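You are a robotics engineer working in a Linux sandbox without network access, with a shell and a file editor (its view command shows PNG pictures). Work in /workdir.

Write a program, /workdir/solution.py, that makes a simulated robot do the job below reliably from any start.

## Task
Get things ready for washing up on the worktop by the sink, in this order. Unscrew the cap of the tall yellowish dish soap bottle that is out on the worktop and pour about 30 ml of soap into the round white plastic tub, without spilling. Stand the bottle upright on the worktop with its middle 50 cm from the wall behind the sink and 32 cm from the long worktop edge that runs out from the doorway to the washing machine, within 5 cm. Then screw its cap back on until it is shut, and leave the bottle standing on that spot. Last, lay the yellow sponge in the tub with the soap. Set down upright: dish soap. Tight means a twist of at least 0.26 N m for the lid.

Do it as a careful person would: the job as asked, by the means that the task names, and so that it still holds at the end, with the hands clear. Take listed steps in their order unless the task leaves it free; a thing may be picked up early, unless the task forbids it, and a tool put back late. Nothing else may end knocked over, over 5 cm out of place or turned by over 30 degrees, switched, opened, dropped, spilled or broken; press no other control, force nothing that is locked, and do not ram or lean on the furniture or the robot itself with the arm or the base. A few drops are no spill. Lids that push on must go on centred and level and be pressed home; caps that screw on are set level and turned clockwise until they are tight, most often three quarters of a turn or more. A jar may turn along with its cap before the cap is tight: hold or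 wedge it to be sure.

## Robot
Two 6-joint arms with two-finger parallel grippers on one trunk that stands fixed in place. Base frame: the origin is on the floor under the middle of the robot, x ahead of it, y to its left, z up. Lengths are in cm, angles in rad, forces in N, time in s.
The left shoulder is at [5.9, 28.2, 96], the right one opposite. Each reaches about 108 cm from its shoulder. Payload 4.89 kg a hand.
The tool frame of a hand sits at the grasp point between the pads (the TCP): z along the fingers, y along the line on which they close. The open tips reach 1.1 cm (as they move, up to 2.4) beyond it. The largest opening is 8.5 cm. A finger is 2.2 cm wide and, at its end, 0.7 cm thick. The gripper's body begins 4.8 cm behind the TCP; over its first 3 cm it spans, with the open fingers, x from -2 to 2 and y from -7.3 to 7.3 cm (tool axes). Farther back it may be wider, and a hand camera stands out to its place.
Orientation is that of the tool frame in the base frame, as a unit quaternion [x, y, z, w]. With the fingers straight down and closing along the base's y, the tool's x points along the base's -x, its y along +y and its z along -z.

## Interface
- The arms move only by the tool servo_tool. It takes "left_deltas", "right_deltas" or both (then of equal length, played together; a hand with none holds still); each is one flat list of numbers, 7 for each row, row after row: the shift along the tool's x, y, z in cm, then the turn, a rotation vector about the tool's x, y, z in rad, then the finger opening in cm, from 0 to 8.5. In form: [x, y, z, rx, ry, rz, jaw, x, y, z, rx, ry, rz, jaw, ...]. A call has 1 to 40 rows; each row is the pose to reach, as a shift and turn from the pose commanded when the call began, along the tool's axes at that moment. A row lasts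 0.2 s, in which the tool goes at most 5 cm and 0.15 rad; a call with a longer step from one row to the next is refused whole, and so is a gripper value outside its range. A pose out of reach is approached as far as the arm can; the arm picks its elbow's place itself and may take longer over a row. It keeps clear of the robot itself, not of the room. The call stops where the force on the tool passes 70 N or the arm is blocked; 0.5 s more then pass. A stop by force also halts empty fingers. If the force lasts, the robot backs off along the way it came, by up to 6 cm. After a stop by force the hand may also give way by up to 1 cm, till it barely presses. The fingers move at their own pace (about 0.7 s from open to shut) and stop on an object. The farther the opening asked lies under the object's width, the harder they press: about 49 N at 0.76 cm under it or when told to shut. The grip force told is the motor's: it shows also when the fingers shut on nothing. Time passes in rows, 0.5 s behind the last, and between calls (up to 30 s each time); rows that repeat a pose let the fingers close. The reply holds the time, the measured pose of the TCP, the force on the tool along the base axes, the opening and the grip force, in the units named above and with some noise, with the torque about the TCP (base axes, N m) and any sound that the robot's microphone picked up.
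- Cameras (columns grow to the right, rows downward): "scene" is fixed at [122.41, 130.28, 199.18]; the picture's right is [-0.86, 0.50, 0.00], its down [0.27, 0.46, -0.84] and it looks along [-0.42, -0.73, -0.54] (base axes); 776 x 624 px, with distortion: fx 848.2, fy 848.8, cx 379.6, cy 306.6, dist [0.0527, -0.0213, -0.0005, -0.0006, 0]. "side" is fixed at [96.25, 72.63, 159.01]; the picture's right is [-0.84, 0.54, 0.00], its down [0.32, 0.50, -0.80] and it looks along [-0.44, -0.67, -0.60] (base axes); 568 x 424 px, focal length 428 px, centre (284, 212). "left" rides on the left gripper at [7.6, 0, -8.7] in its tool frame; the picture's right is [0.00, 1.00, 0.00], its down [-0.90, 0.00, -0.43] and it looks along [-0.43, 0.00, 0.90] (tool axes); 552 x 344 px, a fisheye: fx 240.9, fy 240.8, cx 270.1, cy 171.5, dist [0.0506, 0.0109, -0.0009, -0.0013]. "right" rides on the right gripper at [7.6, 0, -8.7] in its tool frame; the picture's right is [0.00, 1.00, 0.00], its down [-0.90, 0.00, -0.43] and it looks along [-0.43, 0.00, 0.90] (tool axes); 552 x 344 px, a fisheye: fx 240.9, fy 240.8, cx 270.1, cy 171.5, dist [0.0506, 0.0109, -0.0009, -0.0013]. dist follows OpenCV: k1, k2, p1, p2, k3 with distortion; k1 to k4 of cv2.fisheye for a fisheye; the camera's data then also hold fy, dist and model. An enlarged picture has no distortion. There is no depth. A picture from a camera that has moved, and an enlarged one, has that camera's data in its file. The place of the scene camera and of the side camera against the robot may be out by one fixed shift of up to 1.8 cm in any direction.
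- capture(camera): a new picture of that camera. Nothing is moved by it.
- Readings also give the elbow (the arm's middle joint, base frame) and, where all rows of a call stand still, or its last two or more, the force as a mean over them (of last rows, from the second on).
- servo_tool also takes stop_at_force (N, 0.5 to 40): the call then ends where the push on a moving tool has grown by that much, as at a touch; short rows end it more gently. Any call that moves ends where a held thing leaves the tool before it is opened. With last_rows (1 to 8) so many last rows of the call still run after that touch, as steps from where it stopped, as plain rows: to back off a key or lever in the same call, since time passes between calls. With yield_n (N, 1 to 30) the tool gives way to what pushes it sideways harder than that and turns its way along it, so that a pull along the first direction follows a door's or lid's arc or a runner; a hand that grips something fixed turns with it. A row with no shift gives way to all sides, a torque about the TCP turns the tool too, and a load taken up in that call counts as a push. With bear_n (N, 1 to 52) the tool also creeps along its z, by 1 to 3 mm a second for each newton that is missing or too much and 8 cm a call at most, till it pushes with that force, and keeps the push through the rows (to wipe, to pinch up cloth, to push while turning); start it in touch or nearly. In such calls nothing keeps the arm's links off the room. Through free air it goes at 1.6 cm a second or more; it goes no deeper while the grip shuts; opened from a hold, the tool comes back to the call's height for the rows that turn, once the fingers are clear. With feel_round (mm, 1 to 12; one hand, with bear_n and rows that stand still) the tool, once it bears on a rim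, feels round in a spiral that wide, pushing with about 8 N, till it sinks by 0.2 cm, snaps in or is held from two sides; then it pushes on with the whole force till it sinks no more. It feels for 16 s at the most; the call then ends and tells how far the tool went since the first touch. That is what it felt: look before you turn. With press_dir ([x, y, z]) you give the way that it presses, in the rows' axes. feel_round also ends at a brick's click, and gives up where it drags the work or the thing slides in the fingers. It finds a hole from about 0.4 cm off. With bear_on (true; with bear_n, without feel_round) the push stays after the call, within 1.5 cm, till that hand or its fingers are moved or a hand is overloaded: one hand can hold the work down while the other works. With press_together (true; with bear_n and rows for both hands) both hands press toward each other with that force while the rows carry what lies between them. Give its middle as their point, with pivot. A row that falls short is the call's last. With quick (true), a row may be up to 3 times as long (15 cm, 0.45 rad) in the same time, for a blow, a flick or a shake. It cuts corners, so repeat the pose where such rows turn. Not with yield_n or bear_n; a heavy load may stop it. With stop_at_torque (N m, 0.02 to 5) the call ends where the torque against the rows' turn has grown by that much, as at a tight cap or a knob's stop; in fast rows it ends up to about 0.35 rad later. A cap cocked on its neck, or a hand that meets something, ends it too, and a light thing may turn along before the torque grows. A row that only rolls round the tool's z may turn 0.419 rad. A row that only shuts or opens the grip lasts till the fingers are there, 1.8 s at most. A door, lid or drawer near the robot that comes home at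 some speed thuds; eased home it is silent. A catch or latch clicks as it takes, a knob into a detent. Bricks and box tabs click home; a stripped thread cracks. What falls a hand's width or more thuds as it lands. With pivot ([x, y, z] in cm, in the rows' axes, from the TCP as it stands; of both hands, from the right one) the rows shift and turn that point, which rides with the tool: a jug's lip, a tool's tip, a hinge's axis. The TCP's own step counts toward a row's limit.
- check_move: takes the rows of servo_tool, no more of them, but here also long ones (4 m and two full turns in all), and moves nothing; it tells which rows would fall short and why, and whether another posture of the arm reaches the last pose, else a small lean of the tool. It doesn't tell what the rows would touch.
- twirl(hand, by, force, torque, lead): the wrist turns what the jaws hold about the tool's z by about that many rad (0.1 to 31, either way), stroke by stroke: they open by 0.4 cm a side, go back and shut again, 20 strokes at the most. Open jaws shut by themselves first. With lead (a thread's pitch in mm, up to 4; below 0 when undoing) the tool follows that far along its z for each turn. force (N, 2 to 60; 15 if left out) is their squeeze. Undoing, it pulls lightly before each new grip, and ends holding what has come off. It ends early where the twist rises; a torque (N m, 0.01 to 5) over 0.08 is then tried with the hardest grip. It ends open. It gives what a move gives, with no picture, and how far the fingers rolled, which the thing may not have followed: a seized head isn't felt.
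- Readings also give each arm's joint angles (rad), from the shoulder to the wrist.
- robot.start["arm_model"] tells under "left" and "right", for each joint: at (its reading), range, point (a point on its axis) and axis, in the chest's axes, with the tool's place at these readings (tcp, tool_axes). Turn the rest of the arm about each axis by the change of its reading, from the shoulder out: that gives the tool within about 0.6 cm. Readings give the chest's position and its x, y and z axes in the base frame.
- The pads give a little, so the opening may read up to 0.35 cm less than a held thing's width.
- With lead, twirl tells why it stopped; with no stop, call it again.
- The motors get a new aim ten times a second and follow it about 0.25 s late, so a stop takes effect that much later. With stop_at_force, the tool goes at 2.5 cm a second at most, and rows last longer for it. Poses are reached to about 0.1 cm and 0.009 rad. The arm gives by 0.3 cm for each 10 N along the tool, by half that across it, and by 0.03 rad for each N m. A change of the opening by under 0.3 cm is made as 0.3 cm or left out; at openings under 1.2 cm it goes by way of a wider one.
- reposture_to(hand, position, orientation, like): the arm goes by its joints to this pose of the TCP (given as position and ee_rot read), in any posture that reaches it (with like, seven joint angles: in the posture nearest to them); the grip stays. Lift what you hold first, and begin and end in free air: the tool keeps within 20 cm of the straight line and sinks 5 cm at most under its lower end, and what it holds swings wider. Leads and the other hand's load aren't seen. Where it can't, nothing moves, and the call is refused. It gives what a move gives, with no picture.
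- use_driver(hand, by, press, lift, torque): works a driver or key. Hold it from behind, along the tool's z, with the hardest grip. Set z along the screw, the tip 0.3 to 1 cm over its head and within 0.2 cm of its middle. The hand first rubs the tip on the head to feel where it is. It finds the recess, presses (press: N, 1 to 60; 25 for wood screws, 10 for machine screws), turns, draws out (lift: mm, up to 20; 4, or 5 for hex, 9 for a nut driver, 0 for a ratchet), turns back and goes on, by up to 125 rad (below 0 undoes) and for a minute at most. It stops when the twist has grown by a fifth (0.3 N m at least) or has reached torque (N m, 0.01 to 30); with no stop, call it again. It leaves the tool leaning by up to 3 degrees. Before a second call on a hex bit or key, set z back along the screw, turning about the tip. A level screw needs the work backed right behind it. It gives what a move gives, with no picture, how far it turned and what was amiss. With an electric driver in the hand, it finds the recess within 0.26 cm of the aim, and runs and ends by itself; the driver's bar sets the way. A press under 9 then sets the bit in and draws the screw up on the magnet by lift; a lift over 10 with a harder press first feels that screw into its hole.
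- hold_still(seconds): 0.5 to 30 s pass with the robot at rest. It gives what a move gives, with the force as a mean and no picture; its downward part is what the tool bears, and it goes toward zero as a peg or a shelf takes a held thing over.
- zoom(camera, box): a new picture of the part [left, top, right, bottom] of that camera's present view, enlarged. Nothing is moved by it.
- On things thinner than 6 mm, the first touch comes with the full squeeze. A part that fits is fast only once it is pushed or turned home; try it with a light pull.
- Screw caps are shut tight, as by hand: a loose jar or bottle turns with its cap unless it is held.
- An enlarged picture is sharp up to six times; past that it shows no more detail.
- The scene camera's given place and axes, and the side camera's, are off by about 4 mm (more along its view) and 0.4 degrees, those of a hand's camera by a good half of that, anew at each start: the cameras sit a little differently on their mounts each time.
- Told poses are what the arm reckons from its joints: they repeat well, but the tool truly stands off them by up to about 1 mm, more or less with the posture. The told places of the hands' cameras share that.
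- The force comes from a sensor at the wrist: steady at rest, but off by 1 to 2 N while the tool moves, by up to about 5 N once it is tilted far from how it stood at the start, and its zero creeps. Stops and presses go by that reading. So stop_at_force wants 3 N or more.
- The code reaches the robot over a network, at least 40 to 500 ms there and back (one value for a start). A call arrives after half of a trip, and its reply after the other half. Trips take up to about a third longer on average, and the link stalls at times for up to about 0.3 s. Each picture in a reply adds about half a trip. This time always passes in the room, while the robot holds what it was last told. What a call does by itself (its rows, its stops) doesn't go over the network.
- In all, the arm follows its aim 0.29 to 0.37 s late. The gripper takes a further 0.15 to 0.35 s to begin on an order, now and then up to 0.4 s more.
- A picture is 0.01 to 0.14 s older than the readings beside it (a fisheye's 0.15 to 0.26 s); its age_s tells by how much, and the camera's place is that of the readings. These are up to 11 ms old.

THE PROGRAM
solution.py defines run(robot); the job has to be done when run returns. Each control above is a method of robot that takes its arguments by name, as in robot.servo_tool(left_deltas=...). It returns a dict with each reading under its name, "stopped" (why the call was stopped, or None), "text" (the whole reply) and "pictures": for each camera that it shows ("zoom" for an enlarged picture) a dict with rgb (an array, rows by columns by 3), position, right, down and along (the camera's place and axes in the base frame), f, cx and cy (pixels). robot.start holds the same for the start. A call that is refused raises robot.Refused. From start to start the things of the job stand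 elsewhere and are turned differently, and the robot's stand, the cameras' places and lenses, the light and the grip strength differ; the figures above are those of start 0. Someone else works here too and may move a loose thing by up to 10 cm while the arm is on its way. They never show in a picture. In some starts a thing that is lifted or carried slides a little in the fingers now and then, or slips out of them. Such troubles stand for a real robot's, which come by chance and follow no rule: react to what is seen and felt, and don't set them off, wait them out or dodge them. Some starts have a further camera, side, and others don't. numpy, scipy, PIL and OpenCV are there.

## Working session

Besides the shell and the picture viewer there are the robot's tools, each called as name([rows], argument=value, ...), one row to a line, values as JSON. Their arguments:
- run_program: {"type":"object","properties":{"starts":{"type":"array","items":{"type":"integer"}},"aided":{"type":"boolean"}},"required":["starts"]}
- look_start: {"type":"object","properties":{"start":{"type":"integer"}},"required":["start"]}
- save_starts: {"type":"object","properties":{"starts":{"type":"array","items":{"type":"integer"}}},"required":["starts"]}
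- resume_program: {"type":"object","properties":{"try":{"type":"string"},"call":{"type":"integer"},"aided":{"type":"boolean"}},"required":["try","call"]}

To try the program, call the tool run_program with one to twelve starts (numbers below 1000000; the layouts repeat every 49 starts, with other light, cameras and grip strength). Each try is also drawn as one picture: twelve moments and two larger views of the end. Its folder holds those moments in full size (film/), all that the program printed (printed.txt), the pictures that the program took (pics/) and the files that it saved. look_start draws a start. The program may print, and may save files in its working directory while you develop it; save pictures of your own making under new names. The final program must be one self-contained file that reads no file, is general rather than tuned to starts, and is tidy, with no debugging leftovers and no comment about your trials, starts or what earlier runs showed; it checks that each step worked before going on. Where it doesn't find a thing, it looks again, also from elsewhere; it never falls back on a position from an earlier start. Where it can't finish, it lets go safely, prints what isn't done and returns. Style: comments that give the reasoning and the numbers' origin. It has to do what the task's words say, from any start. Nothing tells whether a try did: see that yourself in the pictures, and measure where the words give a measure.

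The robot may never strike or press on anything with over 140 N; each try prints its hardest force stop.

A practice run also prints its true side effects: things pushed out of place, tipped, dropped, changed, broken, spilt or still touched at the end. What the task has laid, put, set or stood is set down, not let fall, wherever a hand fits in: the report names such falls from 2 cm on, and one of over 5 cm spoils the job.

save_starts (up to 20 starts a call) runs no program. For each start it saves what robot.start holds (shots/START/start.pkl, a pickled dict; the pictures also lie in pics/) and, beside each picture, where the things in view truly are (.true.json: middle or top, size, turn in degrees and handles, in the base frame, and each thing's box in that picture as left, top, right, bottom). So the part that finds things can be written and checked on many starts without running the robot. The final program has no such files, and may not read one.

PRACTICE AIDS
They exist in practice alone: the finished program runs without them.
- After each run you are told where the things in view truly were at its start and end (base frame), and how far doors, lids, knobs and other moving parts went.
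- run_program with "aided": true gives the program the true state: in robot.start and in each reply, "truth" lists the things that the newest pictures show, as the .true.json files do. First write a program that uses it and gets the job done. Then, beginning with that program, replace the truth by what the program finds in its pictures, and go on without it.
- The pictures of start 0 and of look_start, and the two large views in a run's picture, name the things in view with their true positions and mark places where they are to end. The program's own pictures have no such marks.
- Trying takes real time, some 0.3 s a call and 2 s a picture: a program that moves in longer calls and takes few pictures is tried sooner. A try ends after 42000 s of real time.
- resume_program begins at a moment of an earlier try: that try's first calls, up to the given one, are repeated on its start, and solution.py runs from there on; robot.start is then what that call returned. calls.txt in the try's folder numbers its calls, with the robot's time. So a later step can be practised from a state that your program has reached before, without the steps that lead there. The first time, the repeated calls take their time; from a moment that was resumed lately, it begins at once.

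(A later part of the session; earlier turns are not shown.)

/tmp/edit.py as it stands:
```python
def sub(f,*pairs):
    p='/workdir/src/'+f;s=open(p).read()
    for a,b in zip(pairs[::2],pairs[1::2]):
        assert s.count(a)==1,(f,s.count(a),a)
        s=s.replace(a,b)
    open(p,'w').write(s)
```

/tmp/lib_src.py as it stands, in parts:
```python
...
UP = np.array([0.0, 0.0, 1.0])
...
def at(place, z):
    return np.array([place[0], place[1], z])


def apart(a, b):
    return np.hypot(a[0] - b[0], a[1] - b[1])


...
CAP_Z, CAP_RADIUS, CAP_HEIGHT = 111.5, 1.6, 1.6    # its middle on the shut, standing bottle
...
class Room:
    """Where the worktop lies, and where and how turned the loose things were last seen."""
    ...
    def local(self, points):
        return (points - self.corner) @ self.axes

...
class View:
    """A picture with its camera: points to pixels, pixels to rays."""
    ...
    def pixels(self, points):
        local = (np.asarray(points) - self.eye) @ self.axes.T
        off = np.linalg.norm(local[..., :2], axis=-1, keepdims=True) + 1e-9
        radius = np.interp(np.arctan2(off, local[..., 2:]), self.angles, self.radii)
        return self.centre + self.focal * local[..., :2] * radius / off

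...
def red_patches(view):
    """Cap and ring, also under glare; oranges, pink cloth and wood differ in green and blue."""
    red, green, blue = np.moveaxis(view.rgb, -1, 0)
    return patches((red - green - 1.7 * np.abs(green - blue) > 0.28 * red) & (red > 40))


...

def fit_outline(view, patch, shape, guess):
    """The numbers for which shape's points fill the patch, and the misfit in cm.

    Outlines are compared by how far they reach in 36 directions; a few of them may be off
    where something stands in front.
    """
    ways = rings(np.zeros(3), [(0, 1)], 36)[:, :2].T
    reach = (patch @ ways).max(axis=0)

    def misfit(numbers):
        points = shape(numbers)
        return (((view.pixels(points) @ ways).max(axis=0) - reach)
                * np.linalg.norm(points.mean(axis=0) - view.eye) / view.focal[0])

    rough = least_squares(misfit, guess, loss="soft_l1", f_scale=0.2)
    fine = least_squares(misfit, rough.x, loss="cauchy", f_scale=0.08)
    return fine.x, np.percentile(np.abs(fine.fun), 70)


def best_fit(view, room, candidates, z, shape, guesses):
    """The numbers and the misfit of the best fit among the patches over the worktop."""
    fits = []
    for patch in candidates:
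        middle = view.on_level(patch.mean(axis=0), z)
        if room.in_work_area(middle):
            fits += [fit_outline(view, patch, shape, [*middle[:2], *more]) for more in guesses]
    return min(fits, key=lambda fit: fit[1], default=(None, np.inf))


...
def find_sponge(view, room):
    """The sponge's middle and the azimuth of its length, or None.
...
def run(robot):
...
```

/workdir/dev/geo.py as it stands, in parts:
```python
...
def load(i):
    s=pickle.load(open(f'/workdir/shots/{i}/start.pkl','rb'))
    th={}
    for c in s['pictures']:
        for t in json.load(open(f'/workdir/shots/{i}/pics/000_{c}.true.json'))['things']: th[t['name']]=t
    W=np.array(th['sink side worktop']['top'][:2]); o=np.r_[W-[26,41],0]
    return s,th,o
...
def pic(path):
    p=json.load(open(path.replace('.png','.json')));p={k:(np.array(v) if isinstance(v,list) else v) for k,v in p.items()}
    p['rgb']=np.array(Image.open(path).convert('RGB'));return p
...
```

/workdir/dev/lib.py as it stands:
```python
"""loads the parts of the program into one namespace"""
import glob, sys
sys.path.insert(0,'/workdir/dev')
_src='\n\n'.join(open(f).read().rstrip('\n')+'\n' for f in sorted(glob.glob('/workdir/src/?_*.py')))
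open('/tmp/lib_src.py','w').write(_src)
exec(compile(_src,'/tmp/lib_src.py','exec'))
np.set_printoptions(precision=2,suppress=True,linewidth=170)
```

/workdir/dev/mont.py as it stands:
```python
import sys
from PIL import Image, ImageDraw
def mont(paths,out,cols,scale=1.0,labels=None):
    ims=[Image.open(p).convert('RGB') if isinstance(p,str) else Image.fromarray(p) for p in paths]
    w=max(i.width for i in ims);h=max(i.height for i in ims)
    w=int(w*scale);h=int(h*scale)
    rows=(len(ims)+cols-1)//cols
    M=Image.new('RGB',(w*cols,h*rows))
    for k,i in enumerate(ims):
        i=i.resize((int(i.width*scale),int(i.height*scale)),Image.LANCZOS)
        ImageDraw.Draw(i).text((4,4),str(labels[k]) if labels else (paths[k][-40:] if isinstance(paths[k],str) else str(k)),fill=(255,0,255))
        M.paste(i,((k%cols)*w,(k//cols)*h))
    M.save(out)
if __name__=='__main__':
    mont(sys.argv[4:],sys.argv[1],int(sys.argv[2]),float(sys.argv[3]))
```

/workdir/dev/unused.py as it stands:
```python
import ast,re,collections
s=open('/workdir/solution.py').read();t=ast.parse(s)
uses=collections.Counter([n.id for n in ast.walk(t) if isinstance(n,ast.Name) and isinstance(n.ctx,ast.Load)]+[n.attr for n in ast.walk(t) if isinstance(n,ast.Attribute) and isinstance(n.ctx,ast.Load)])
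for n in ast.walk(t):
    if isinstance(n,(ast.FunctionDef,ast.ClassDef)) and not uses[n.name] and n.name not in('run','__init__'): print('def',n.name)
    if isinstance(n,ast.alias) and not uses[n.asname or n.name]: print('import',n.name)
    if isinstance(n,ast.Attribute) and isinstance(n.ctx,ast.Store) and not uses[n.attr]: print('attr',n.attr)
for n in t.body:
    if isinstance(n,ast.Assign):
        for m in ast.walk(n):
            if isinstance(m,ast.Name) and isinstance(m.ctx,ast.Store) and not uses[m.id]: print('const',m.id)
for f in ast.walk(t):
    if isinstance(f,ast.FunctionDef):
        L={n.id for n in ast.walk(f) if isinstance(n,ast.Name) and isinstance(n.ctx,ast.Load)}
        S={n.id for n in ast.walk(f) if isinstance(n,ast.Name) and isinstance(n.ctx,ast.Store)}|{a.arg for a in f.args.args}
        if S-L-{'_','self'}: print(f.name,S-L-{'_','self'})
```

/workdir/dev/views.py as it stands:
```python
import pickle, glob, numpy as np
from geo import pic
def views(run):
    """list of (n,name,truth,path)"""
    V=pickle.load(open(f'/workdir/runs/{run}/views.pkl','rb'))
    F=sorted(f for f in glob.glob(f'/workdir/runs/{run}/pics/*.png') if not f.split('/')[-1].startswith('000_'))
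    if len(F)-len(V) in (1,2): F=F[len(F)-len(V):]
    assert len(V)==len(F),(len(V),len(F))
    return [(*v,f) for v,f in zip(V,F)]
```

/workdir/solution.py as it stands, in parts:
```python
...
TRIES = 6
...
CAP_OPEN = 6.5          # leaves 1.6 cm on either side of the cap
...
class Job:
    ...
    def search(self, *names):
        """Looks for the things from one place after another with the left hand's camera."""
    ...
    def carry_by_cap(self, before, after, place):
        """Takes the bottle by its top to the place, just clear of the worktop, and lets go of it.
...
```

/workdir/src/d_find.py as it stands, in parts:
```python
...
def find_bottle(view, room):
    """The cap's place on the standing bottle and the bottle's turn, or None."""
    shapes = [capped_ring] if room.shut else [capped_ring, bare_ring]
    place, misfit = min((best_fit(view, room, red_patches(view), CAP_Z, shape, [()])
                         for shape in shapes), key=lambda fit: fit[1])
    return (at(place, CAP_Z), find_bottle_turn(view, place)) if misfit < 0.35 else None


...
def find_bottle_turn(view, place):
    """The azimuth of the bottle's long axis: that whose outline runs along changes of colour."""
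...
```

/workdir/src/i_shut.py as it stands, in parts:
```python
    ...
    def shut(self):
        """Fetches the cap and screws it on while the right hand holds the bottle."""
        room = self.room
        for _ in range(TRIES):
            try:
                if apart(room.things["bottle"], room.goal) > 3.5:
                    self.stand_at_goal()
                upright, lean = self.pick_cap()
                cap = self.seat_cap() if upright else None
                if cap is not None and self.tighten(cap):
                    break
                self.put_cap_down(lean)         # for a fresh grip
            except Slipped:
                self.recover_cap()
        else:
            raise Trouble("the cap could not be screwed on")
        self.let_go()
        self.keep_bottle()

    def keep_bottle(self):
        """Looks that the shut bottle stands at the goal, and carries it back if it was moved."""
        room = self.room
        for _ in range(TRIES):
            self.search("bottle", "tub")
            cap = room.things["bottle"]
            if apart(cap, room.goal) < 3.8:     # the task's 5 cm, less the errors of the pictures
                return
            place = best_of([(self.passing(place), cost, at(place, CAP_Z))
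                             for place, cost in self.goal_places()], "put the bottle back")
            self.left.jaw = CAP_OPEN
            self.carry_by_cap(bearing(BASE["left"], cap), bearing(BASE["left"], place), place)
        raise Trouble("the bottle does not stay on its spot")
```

View /tmp/m.png

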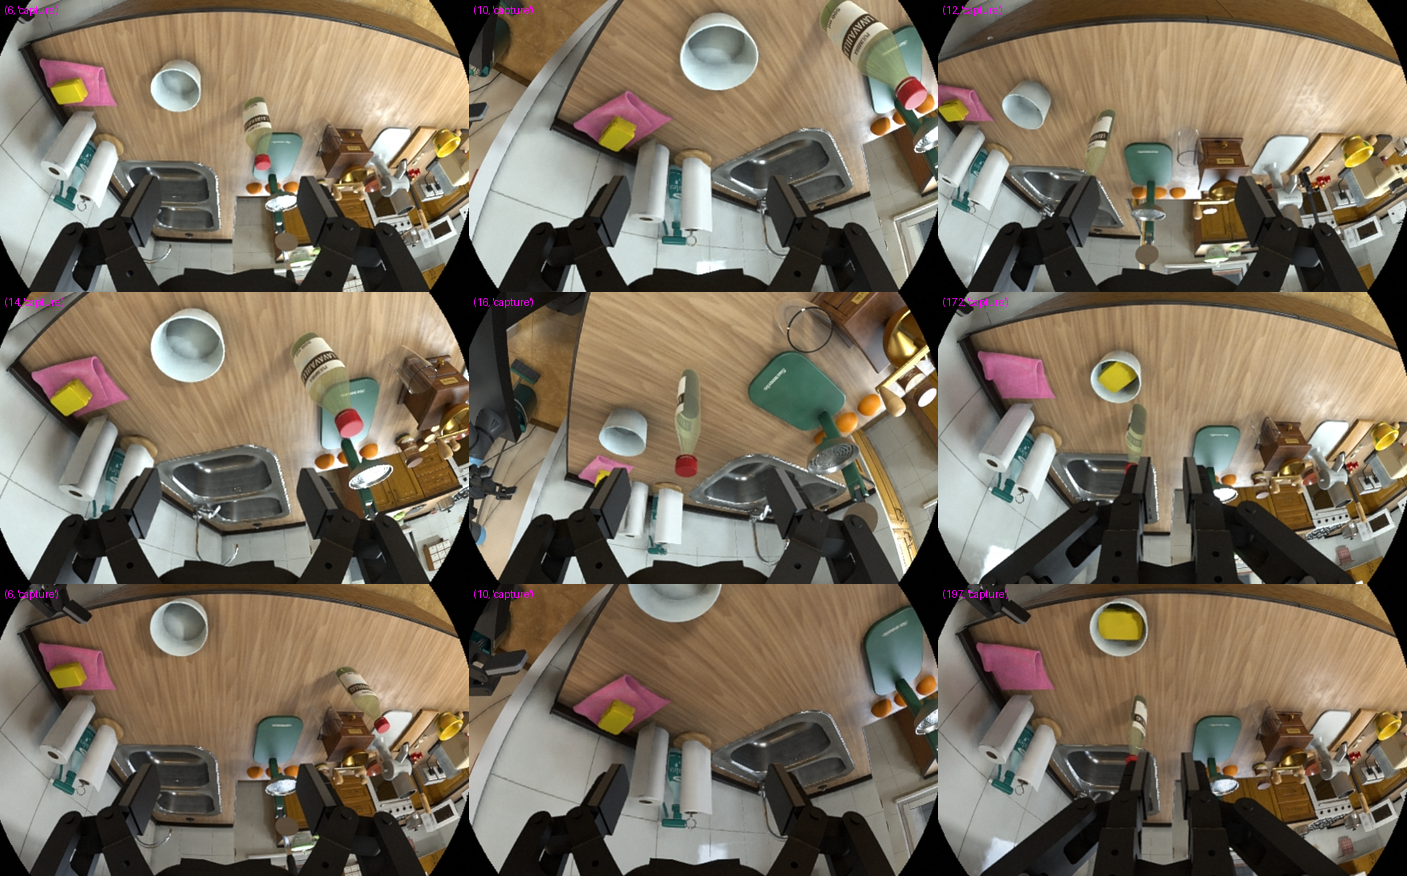

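```bash
cd /workdir; grep -n -B4 -A22 "put_cap_down !!" runs/035_start281/log.txt | cut -c1-170; cat > /tmp/a.py <<'E'
import sys; sys.path.insert(0,'/workdir/dev')
from lib import *
from views import views; from mont import mont; from geo import pic,load
ims=[]
for r,ns,c in(('035_start282',(6,10,14),[73.8,20.4,111.5]),('035_start269',(6,),[62.6,36.9,111.5]),('035_start272',(6,),[66.5,59.3,111.5])):
  room=Room(load(int(r[-3:])%49)[2],0)
  for v in views(r):
    if v[0] in ns:
        p=pic(v[3]);V=View(p);im=p['rgb'].copy();x,y=V.pixels(c).astype(int)
        cut=lambda im:cv2.resize(np.pad(im,((30,30),(30,30),(0,0)))[y:y+60,x:x+60],None,fx=4,fy=4,interpolation=cv2.INTER_NEAREST)
        ims.append(cut(im))
        P=red_patches(V)
        for q in P: im[q[:,1],q[:,0]]=(0,255,0)
        ims.append(cut(im))
        print(r,v[0],V.rgb[tuple(V.pixels(np.array(c)+.8*UP).astype(int)[::-1])],best_fit(V,room,P,CAP_Z,capped_ring,[()]),[len(q) for q in P])
mont(ims,'/tmp/m.png',4,1)
E
python3 /tmp/a.py
```

```text
57-   #44 92.3 |l [62.4, 30.6, 117.09] F[-0.7, -0.4, -0.4] T[0.11, -0.1, 0.05] w3.16 g44.1 
58-#44 92s lift_cap -> None
59-#44 92s loosen -> None
60-   #45 99.1 |l [64.26, 46.96, 94.53] F[-1.4, -0.8, -0.8] T[0.14, -0.24, 0.06] w2.04 g0.1 |r [62.93, 31.09, 102.34] F[-5.2, -7.4, -1.6] T[0.32, -0.21, 0.31] w4.24 g43.1
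61:#45 99s put_cap_down !! the cap slipped out
62-#45 99s take_cap_off !! the cap slipped out
63-   #46 101.0 |l [64.28, 46.99, 94.5] F[-1.7, -0.8, -0.6] T[0.14, -0.26, 0.05] w6.57 g0.0 
64-   #47 note cap [63.31 45.19 90.8 ] [0. 0. 1.]
65-   #48 note cap [63.3  45.21 90.8 ] [0. 0. 1.]
66-#48 101s reach_cap -> None
67-#48 101s recover_cap -> None
68-#48 101s unscrew -> None
69-   #49 107.2 |l [29.89, 37.92, 127.96] F[-0.1, -0.4, 0.3] T[0.07, -0.02, 0.03] w6.57 g0.1 
70-   #50 108.5 |r [62.95, 31.13, 103.85] F[-4.7, -7.6, -4.5] T[0.38, -0.26, 0.35] w4.24 g43.6 
71-   #51 110.3 |r [59.85, 28.65, 106.44] F[-4.7, -7.4, -4.1] T[0.33, -0.22, 0.33] w4.24 g43.2 
72-#51 110s lift_bottle -> None
73-#51 110s plan_pour -> (array([60.95, 12.6 , 97.  ]), np.float64(0.7822032860888731))
74-   #52 113.6 |r [49.82, 16.67, 110.58] F[-5.1, -7.6, -4.1] T[0.36, -0.21, 0.19] w4.24 g42.7 
75-   #53 115.2 |l [29.9, 37.93, 127.96] F[-0.1, -0.5, 0.4] T[0.09, -0.02, 0.02] w6.57 g0.1 |r [49.83, 16.68, 110.58] F[-5.1, -7.3, -4.1] T[0.36, -0.21, 0.17] w4.24 g43.2
76-      find_round -> [ 49.76  16.47 118.34] [ 0.1 -0. ]
77-#54 115s see_bottle -> None
78-      find_soap -> 11.099999999999902
79-#55 115s gauge -> 229.76999999999796
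80-   #56 117.5 |r [49.85, 16.92, 110.75] F[-4.9, -7.4, -4.1] T[0.35, -0.2, 0.19] w4.24 g42.9 
81-   #57 120.3 |r [50.03, 16.71, 106.47] F[-5.3, -7.3, -4.3] T[0.23, -0.25, 0.01] w4.24 g43.2 
82-   #58 note tub [60.75 12.7  97.  ] [0. 0. 1.]
83-   #59 126.8 |r [53.53, 20.31, 106.52] F[-5.1, -7.9, -4.8] T[0.31, -0.32, 0.05] w4.24 g43.2 
035_start282 6 [219.28 117.25 126.28] (array([74.06, 20.29]), np.float64(0.3554993233118947)) [270, 80, 57, 50]
035_start282 10 [239.71 176.12 187.88] (array([74.09, 20.56]), np.float64(0.37622794014729954)) [585, 211, 74]
035_start282 14 [225.67 132.48 142.6 ] (array([73.99, 20.41]), np.float64(0.35283241468112947)) [750, 200, 57]
035_start269 6 [216.64 111.73 113.73] (array([63.01, 37.42]), np.float64(0.3768933255161505)) [833, 223, 83]
035_start272 6 [255.28 160.96 165.21] (array([66.46, 59.55]), np.float64(0.4849560365210075)) [212, 204, 100, 93]
```

View /tmp/m.png

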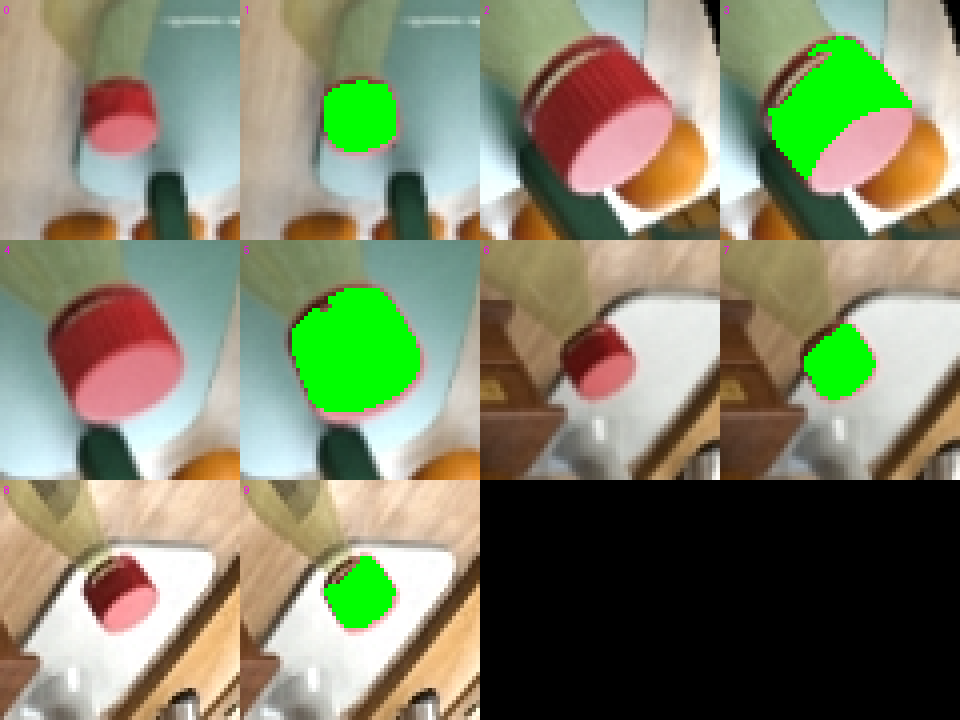

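```bash
cd /workdir; cat > dev/t_bot2.py <<'E'
import sys,glob,os,re,pickle; sys.path.insert(0,'/workdir/dev')
from lib import *
from views import views; from geo import pic, load
from multiprocessing import Pool
def one(run):
    try: L=open(f'/workdir/runs/{run}/log.txt').read();V=views(run)
    except Exception as e: return []
    st=int(run.split('start')[1])%49;room=Room(load(st)[2],0)
    N=[(int(m[1]),m[2]) for m in re.finditer(r'#(\d+) note bottle (?:err \[.*?\] )?(\[.*?\]|NOT)',L)]
    out=[];V={v[0]:v for v in V}
    for k,(n,r) in enumerate(N):
        c=[np.array(x[1:-1].split(),float) for _,x in N[k:] if x!='NOT']
        if not c or n not in V: continue
        v=View(pic(V[n][3]))
        for q in red_patches(v):
            x,m=best_fit(v,room,[q],CAP_Z,capped_ring,[()])
            if x is not None: out.append((run,n,round(v.focal[0]),apart(x,c[0])<2,round(m,2),round(np.linalg.norm(at(x,CAP_Z)-v.eye)),r=='NOT'))
    return out
runs=[os.path.basename(d) for d in sorted(glob.glob('/workdir/runs/*')) if os.path.basename(d)[:3] in('019','027','028','034','035')]
R=sum(Pool(2).map(one,runs),[])
for wide in(True,False):
    for true in(True,False):
        S=sorted([r for r in R if (r[2]<300)==wide and r[3]==true],key=lambda r:r[4],reverse=true)
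        print('wide' if wide else 'zoom',true,len(S));[print('   ',*r) for r in S[:14]]
E
OMP_NUM_THREADS=1 python3 dev/t_bot2.py; python3 dev/mont.py /tmp/m.png 3 0.8 runs/028_start110/pics/169_left.png runs/028_start110/pics/170_zoom.png runs/034_start181/pics/194_zoom.png
```

```text
wide True 177
    035_start271 164 241 True 2.01 47 True
    027_start101 10 241 True 1.98 31 True
    034_start176 197 241 True 1.95 48 True
    035_start283 165 241 True 1.85 49 True
    034_start169 167 241 True 1.6 48 True
    027_start105 168 241 True 1.58 49 True
    019_start31 176 241 True 1.52 48 True
    019_start11 192 241 True 1.47 48 True
    034_start168 167 241 True 1.43 49 True
    035_start254 153 241 True 1.42 48 True
    019_start11 10 241 True 1.41 33 True
    027_start111 172 241 True 1.36 48 True
    027_start112 167 241 True 1.18 48 True
    028_start118 167 241 True 1.11 48 True
wide False 384
    019_start23 6 241 False 0.3 41 False
    019_start24 10 241 False 0.35 23 True
    034_start166 169 241 False 0.36 37 True
    035_start272 146 241 False 0.37 37 False
    019_start23 142 241 False 0.39 41 False
    027_start115 175 241 False 0.48 20 False
    035_start282 10 241 False 0.49 23 True
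    019_start11 10 241 False 0.53 23 True
    034_start175 10 241 False 0.53 23 True
    027_start114 135 241 False 0.58 41 False
    027_start101 134 241 False 0.6 39 False
    019_start15 6 241 False 0.65 37 False
    027_start112 170 241 False 0.66 23 False
    034_start181 6 241 False 0.66 41 False
zoom True 501
    027_start102 176 1075 True 0.3 48 False
    034_start179 170 1076 True 0.26 49 False
    035_start271 22 429 True 0.22 13 False
    028_start106 16 434 True 0.21 13 False
    027_start106 16 428 True 0.2 13 False
    027_start106 36 428 True 0.2 13 False
    028_start106 36 436 True 0.2 13 False
    027_start118 16 431 True 0.18 13 False
    028_start118 16 428 True 0.18 13 False
    034_start169 16 430 True 0.18 13 False
    034_start174 20 434 True 0.18 13 False
    034_start174 40 431 True 0.18 13 False
    035_start271 15 595 True 0.18 18 False
    027_start108 172 1067 True 0.17 48 False
zoom False 48
    019_start51 36 430 False 1.6 21 False
    034_start169 36 431 False 1.78 21 False
    035_start283 16 428 False 1.84 20 False
    035_start281 22 432 False 2.27 19 False
    019_start51 16 434 False 2.34 19 False
    035_start271 22 429 False 2.37 18 False
    034_start169 36 431 False 2.5 19 False
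    027_start118 11 594 False 2.53 20 False
    019_start51 36 430 False 2.54 19 False
    035_start284 34 597 False 2.57 22 False
    028_start118 11 596 False 2.58 20 False
    035_start282 44 431 False 2.58 20 False
    027_start114 14 597 False 2.61 20 False
    027_start106 11 595 False 2.63 19 False
```

View /tmp/m.png

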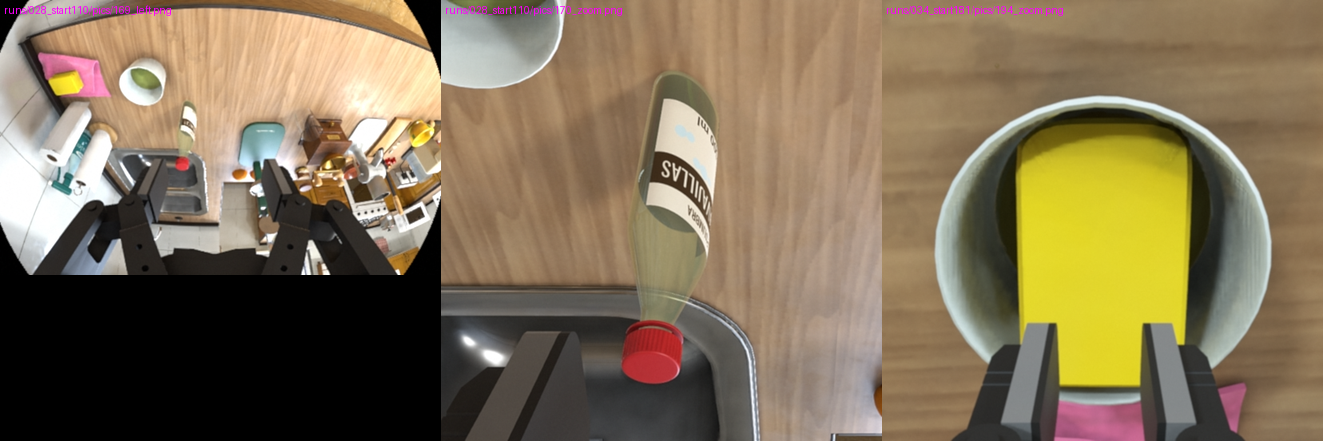

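```bash
cd /workdir; cat > dev/t_grow.py <<'E'
import sys,glob,os,re,pickle; sys.path.insert(0,'/workdir/dev')
import lib
from lib import *
from views import views; from geo import pic, load
from multiprocessing import Pool
src=open('/tmp/lib_src.py').read();a=src.index('def fit_outline');b=src.index('def best_fit')
exec(src[a:b].replace('reach = (patch @ ways).max(axis=0)','reach = (patch @ ways).max(axis=0)+GROW'),lib.__dict__)
def one(run):
    try: L=open(f'/workdir/runs/{run}/log.txt').read();V=views(run)
    except Exception as e: return []
    st=int(run.split('start')[1])%49;room=Room(load(st)[2],0)
    N=[(int(m[1]),m[2]) for m in re.finditer(r'#(\d+) note bottle (?:err \[.*?\] )?(\[.*?\]|NOT)',L)]
    out=[];V={v[0]:v for v in V}
    for k,(n,r) in enumerate(N):
        c=[np.array(x[1:-1].split(),float) for _,x in N[k:] if x!='NOT']
        if not c or n not in V or V[n][1]=='zoom': continue
        v=View(pic(V[n][3]))
        for q in red_patches(v):
            ms=[]
            for g in (0,.5,1,1.5):
                lib.GROW=g;x,m=lib.best_fit(v,room,[q],CAP_Z,capped_ring,[()]);ms.append(m)
            if x is not None: out.append((run,n,apart(x,c[0])<2,np.array(ms),room.local(at(x,0))[:2]))
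        if n==6:
            zs=[]
            for g in (0,.5,1,1.5):
                lib.GROW=g;f=lib.find_sponge(v,room);zs.append(f[0][2] if f else np.nan)
            out.append((run,n,'sp',np.array(zs),0))
    return out
runs=[os.path.basename(d) for d in sorted(glob.glob('/workdir/runs/*')) if os.path.basename(d)[:3] in('019','027','028','034','035')]
R=sum(Pool(2).map(one,runs),[])
T=np.array([r[3] for r in R if r[2]==True and r[3][0]<.7]);F=np.array([r[3] for r in R if r[2]==False]);S=np.array([r[3] for r in R if isinstance(r[2],str)])
print('true',len(T));print(np.percentile(T,[50,75,90,95,100],axis=0));print((T>.35).sum(0));print('false');print(np.sort(F,axis=0)[:10]);print('sponge z',np.nanmedian(S,0),np.nanstd(S,0),np.isnan(S).sum(0))
for r in R:
    if r[2]==False and r[3].min()<.42: print(*r)
E
OMP_NUM_THREADS=1 python3 dev/t_grow.py
```

```text
true 155
[[0.13 0.17 0.23 0.34]
 [0.22 0.28 0.41 0.57]
 [0.35 0.35 0.48 0.63]
 [0.48 0.38 0.52 0.66]
 [0.62 0.47 0.61 0.8 ]]
[17 16 49 74]
false
[[0.3  0.37 0.35 0.34]
 [0.35 0.39 0.39 0.37]
 [0.36 0.41 0.43 0.44]
 [0.37 0.42 0.44 0.46]
 [0.39 0.43 0.49 0.5 ]
 [0.48 0.51 0.54 0.6 ]
 [0.49 0.54 0.54 0.61]
 [0.53 0.58 0.61 0.63]
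 [0.53 0.58 0.63 0.63]
 [0.58 0.59 0.64 0.63]]
sponge z [92.11 93.25 94.33 95.38] [0.49 0.45 0.43 0.42] [0 0 0 0]
019_start23 6 False [0.3  0.39 0.54 0.69] [ 3.5  28.88]
019_start23 142 False [0.39 0.51 0.49 0.61] [ 3.69 28.87]
019_start24 10 False [0.35 0.42 0.44 0.5 ] [ 9.22 37.63]
027_start115 175 False [0.48 0.43 0.39 0.34] [10.96 42.1 ]
034_start166 169 False [0.36 0.37 0.35 0.37] [ 9.23 37.28]
035_start272 146 False [0.37 0.41 0.43 0.46] [ 9.16 37.65]
```

```bash
cd /workdir; cat > dev/t_bot3.py <<'E'
import sys,glob,os,re,pickle; sys.path.insert(0,'/workdir/dev')
from lib import *
from views import views; from geo import pic, load
from multiprocessing import Pool
def one(run):
    try: L=open(f'/workdir/runs/{run}/log.txt').read();V=views(run)
    except Exception as e: return []
    st=int(run.split('start')[1])%49;room=Room(load(st)[2],0)
    N={int(m[1]) for m in re.finditer(r'#(\d+) note (sponge|tub)',L)}
    out=[]
    for n,name,_,f in V:
        if n in N and name=='zoom':
            v=View(pic(f));x,m=best_fit(v,room,red_patches(v),CAP_Z,capped_ring,[()])
            if x is not None: out.append((round(m,2),run,n,round(v.focal[0]),room.local(at(x,0))[:2],f))
    return out
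runs=[os.path.basename(d) for d in sorted(glob.glob('/workdir/runs/*')) if os.path.basename(d)[:3] in('019','027','028','034','035')]
R=sorted(sum(Pool(2).map(one,runs),[]),key=lambda r:r[0])
print(len(R));[print(*r) for r in R if r[4][1]<46][:0]
E
OMP_NUM_THREADS=1 python3 dev/t_bot3.py | head -12
```

```text
434
0.72 027_start115 136 832 [ 5.87 34.1 ] /workdir/runs/027_start115/pics/171_zoom.png
0.73 027_start115 7 839 [ 5.99 33.99] /workdir/runs/027_start115/pics/010_zoom.png
0.74 027_start115 140 849 [ 5.99 34.01] /workdir/runs/027_start115/pics/175_zoom.png
0.77 034_start174 8 877 [10.03 30.46] /workdir/runs/034_start174/pics/010_zoom.png
0.83 019_start24 159 908 [ 4.9  31.53] /workdir/runs/019_start24/pics/194_zoom.png
0.86 027_start101 139 913 [ 6.49 33.08] /workdir/runs/027_start101/pics/174_zoom.png
0.87 027_start105 136 1009 [ 8.26 37.96] /workdir/runs/027_start105/pics/170_zoom.png
0.88 027_start102 8 901 [ 9.17 29.76] /workdir/runs/027_start102/pics/010_zoom.png
0.89 019_start11 8 898 [ 6.46 33.11] /workdir/runs/019_start11/pics/010_zoom.png
0.89 019_start11 159 889 [ 9.35 30.77] /workdir/runs/019_start11/pics/195_zoom.png
0.91 027_start101 8 878 [ 6.76 33.05] /workdir/runs/027_start101/pics/010_zoom.pngTraceback (most recent call last):
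  File "/workdir/dev/t_bot3.py", line 18, in <module>
    print(len(R));[print(*r) for r in R if r[4][1]<46][:0]
                   ~~~~~^^^^
BrokenPipeError: [Errno 32] Broken pipe
```

```bash
cd /workdir; python3 - <<'E'
import sys; sys.path.insert(0,'/tmp')
from edit import sub
sub('d_find.py','''    return (at(place, CAP_Z), find_bottle_turn(view, place)) if misfit < 0.35 else None
''','''    return (at(place, CAP_Z), find_bottle_turn(view, place)) if misfit < 0.55 else None
''')
sub('i_shut.py','''        room = self.room
        for _ in range(TRIES):
            self.search("bottle", "tub")
''','''        room = self.room
        self.left.jaw = CAP_OPEN        # shut fingers would hide the cap from the camera
        for _ in range(TRIES):
            self.search("bottle", "tub")
''','''            self.left.jaw = CAP_OPEN
            self.carry_by_cap(''','''            self.carry_by_cap(''')
E
bash dev/mk.sh | grep -cE "Trouble|Error"; python3 dev/make.py; python3 dev/unused.py; awk 'length>100' solution.py; python3 dev/make.py dev/h_log.py dev/h_all.py
```

```text
0
```

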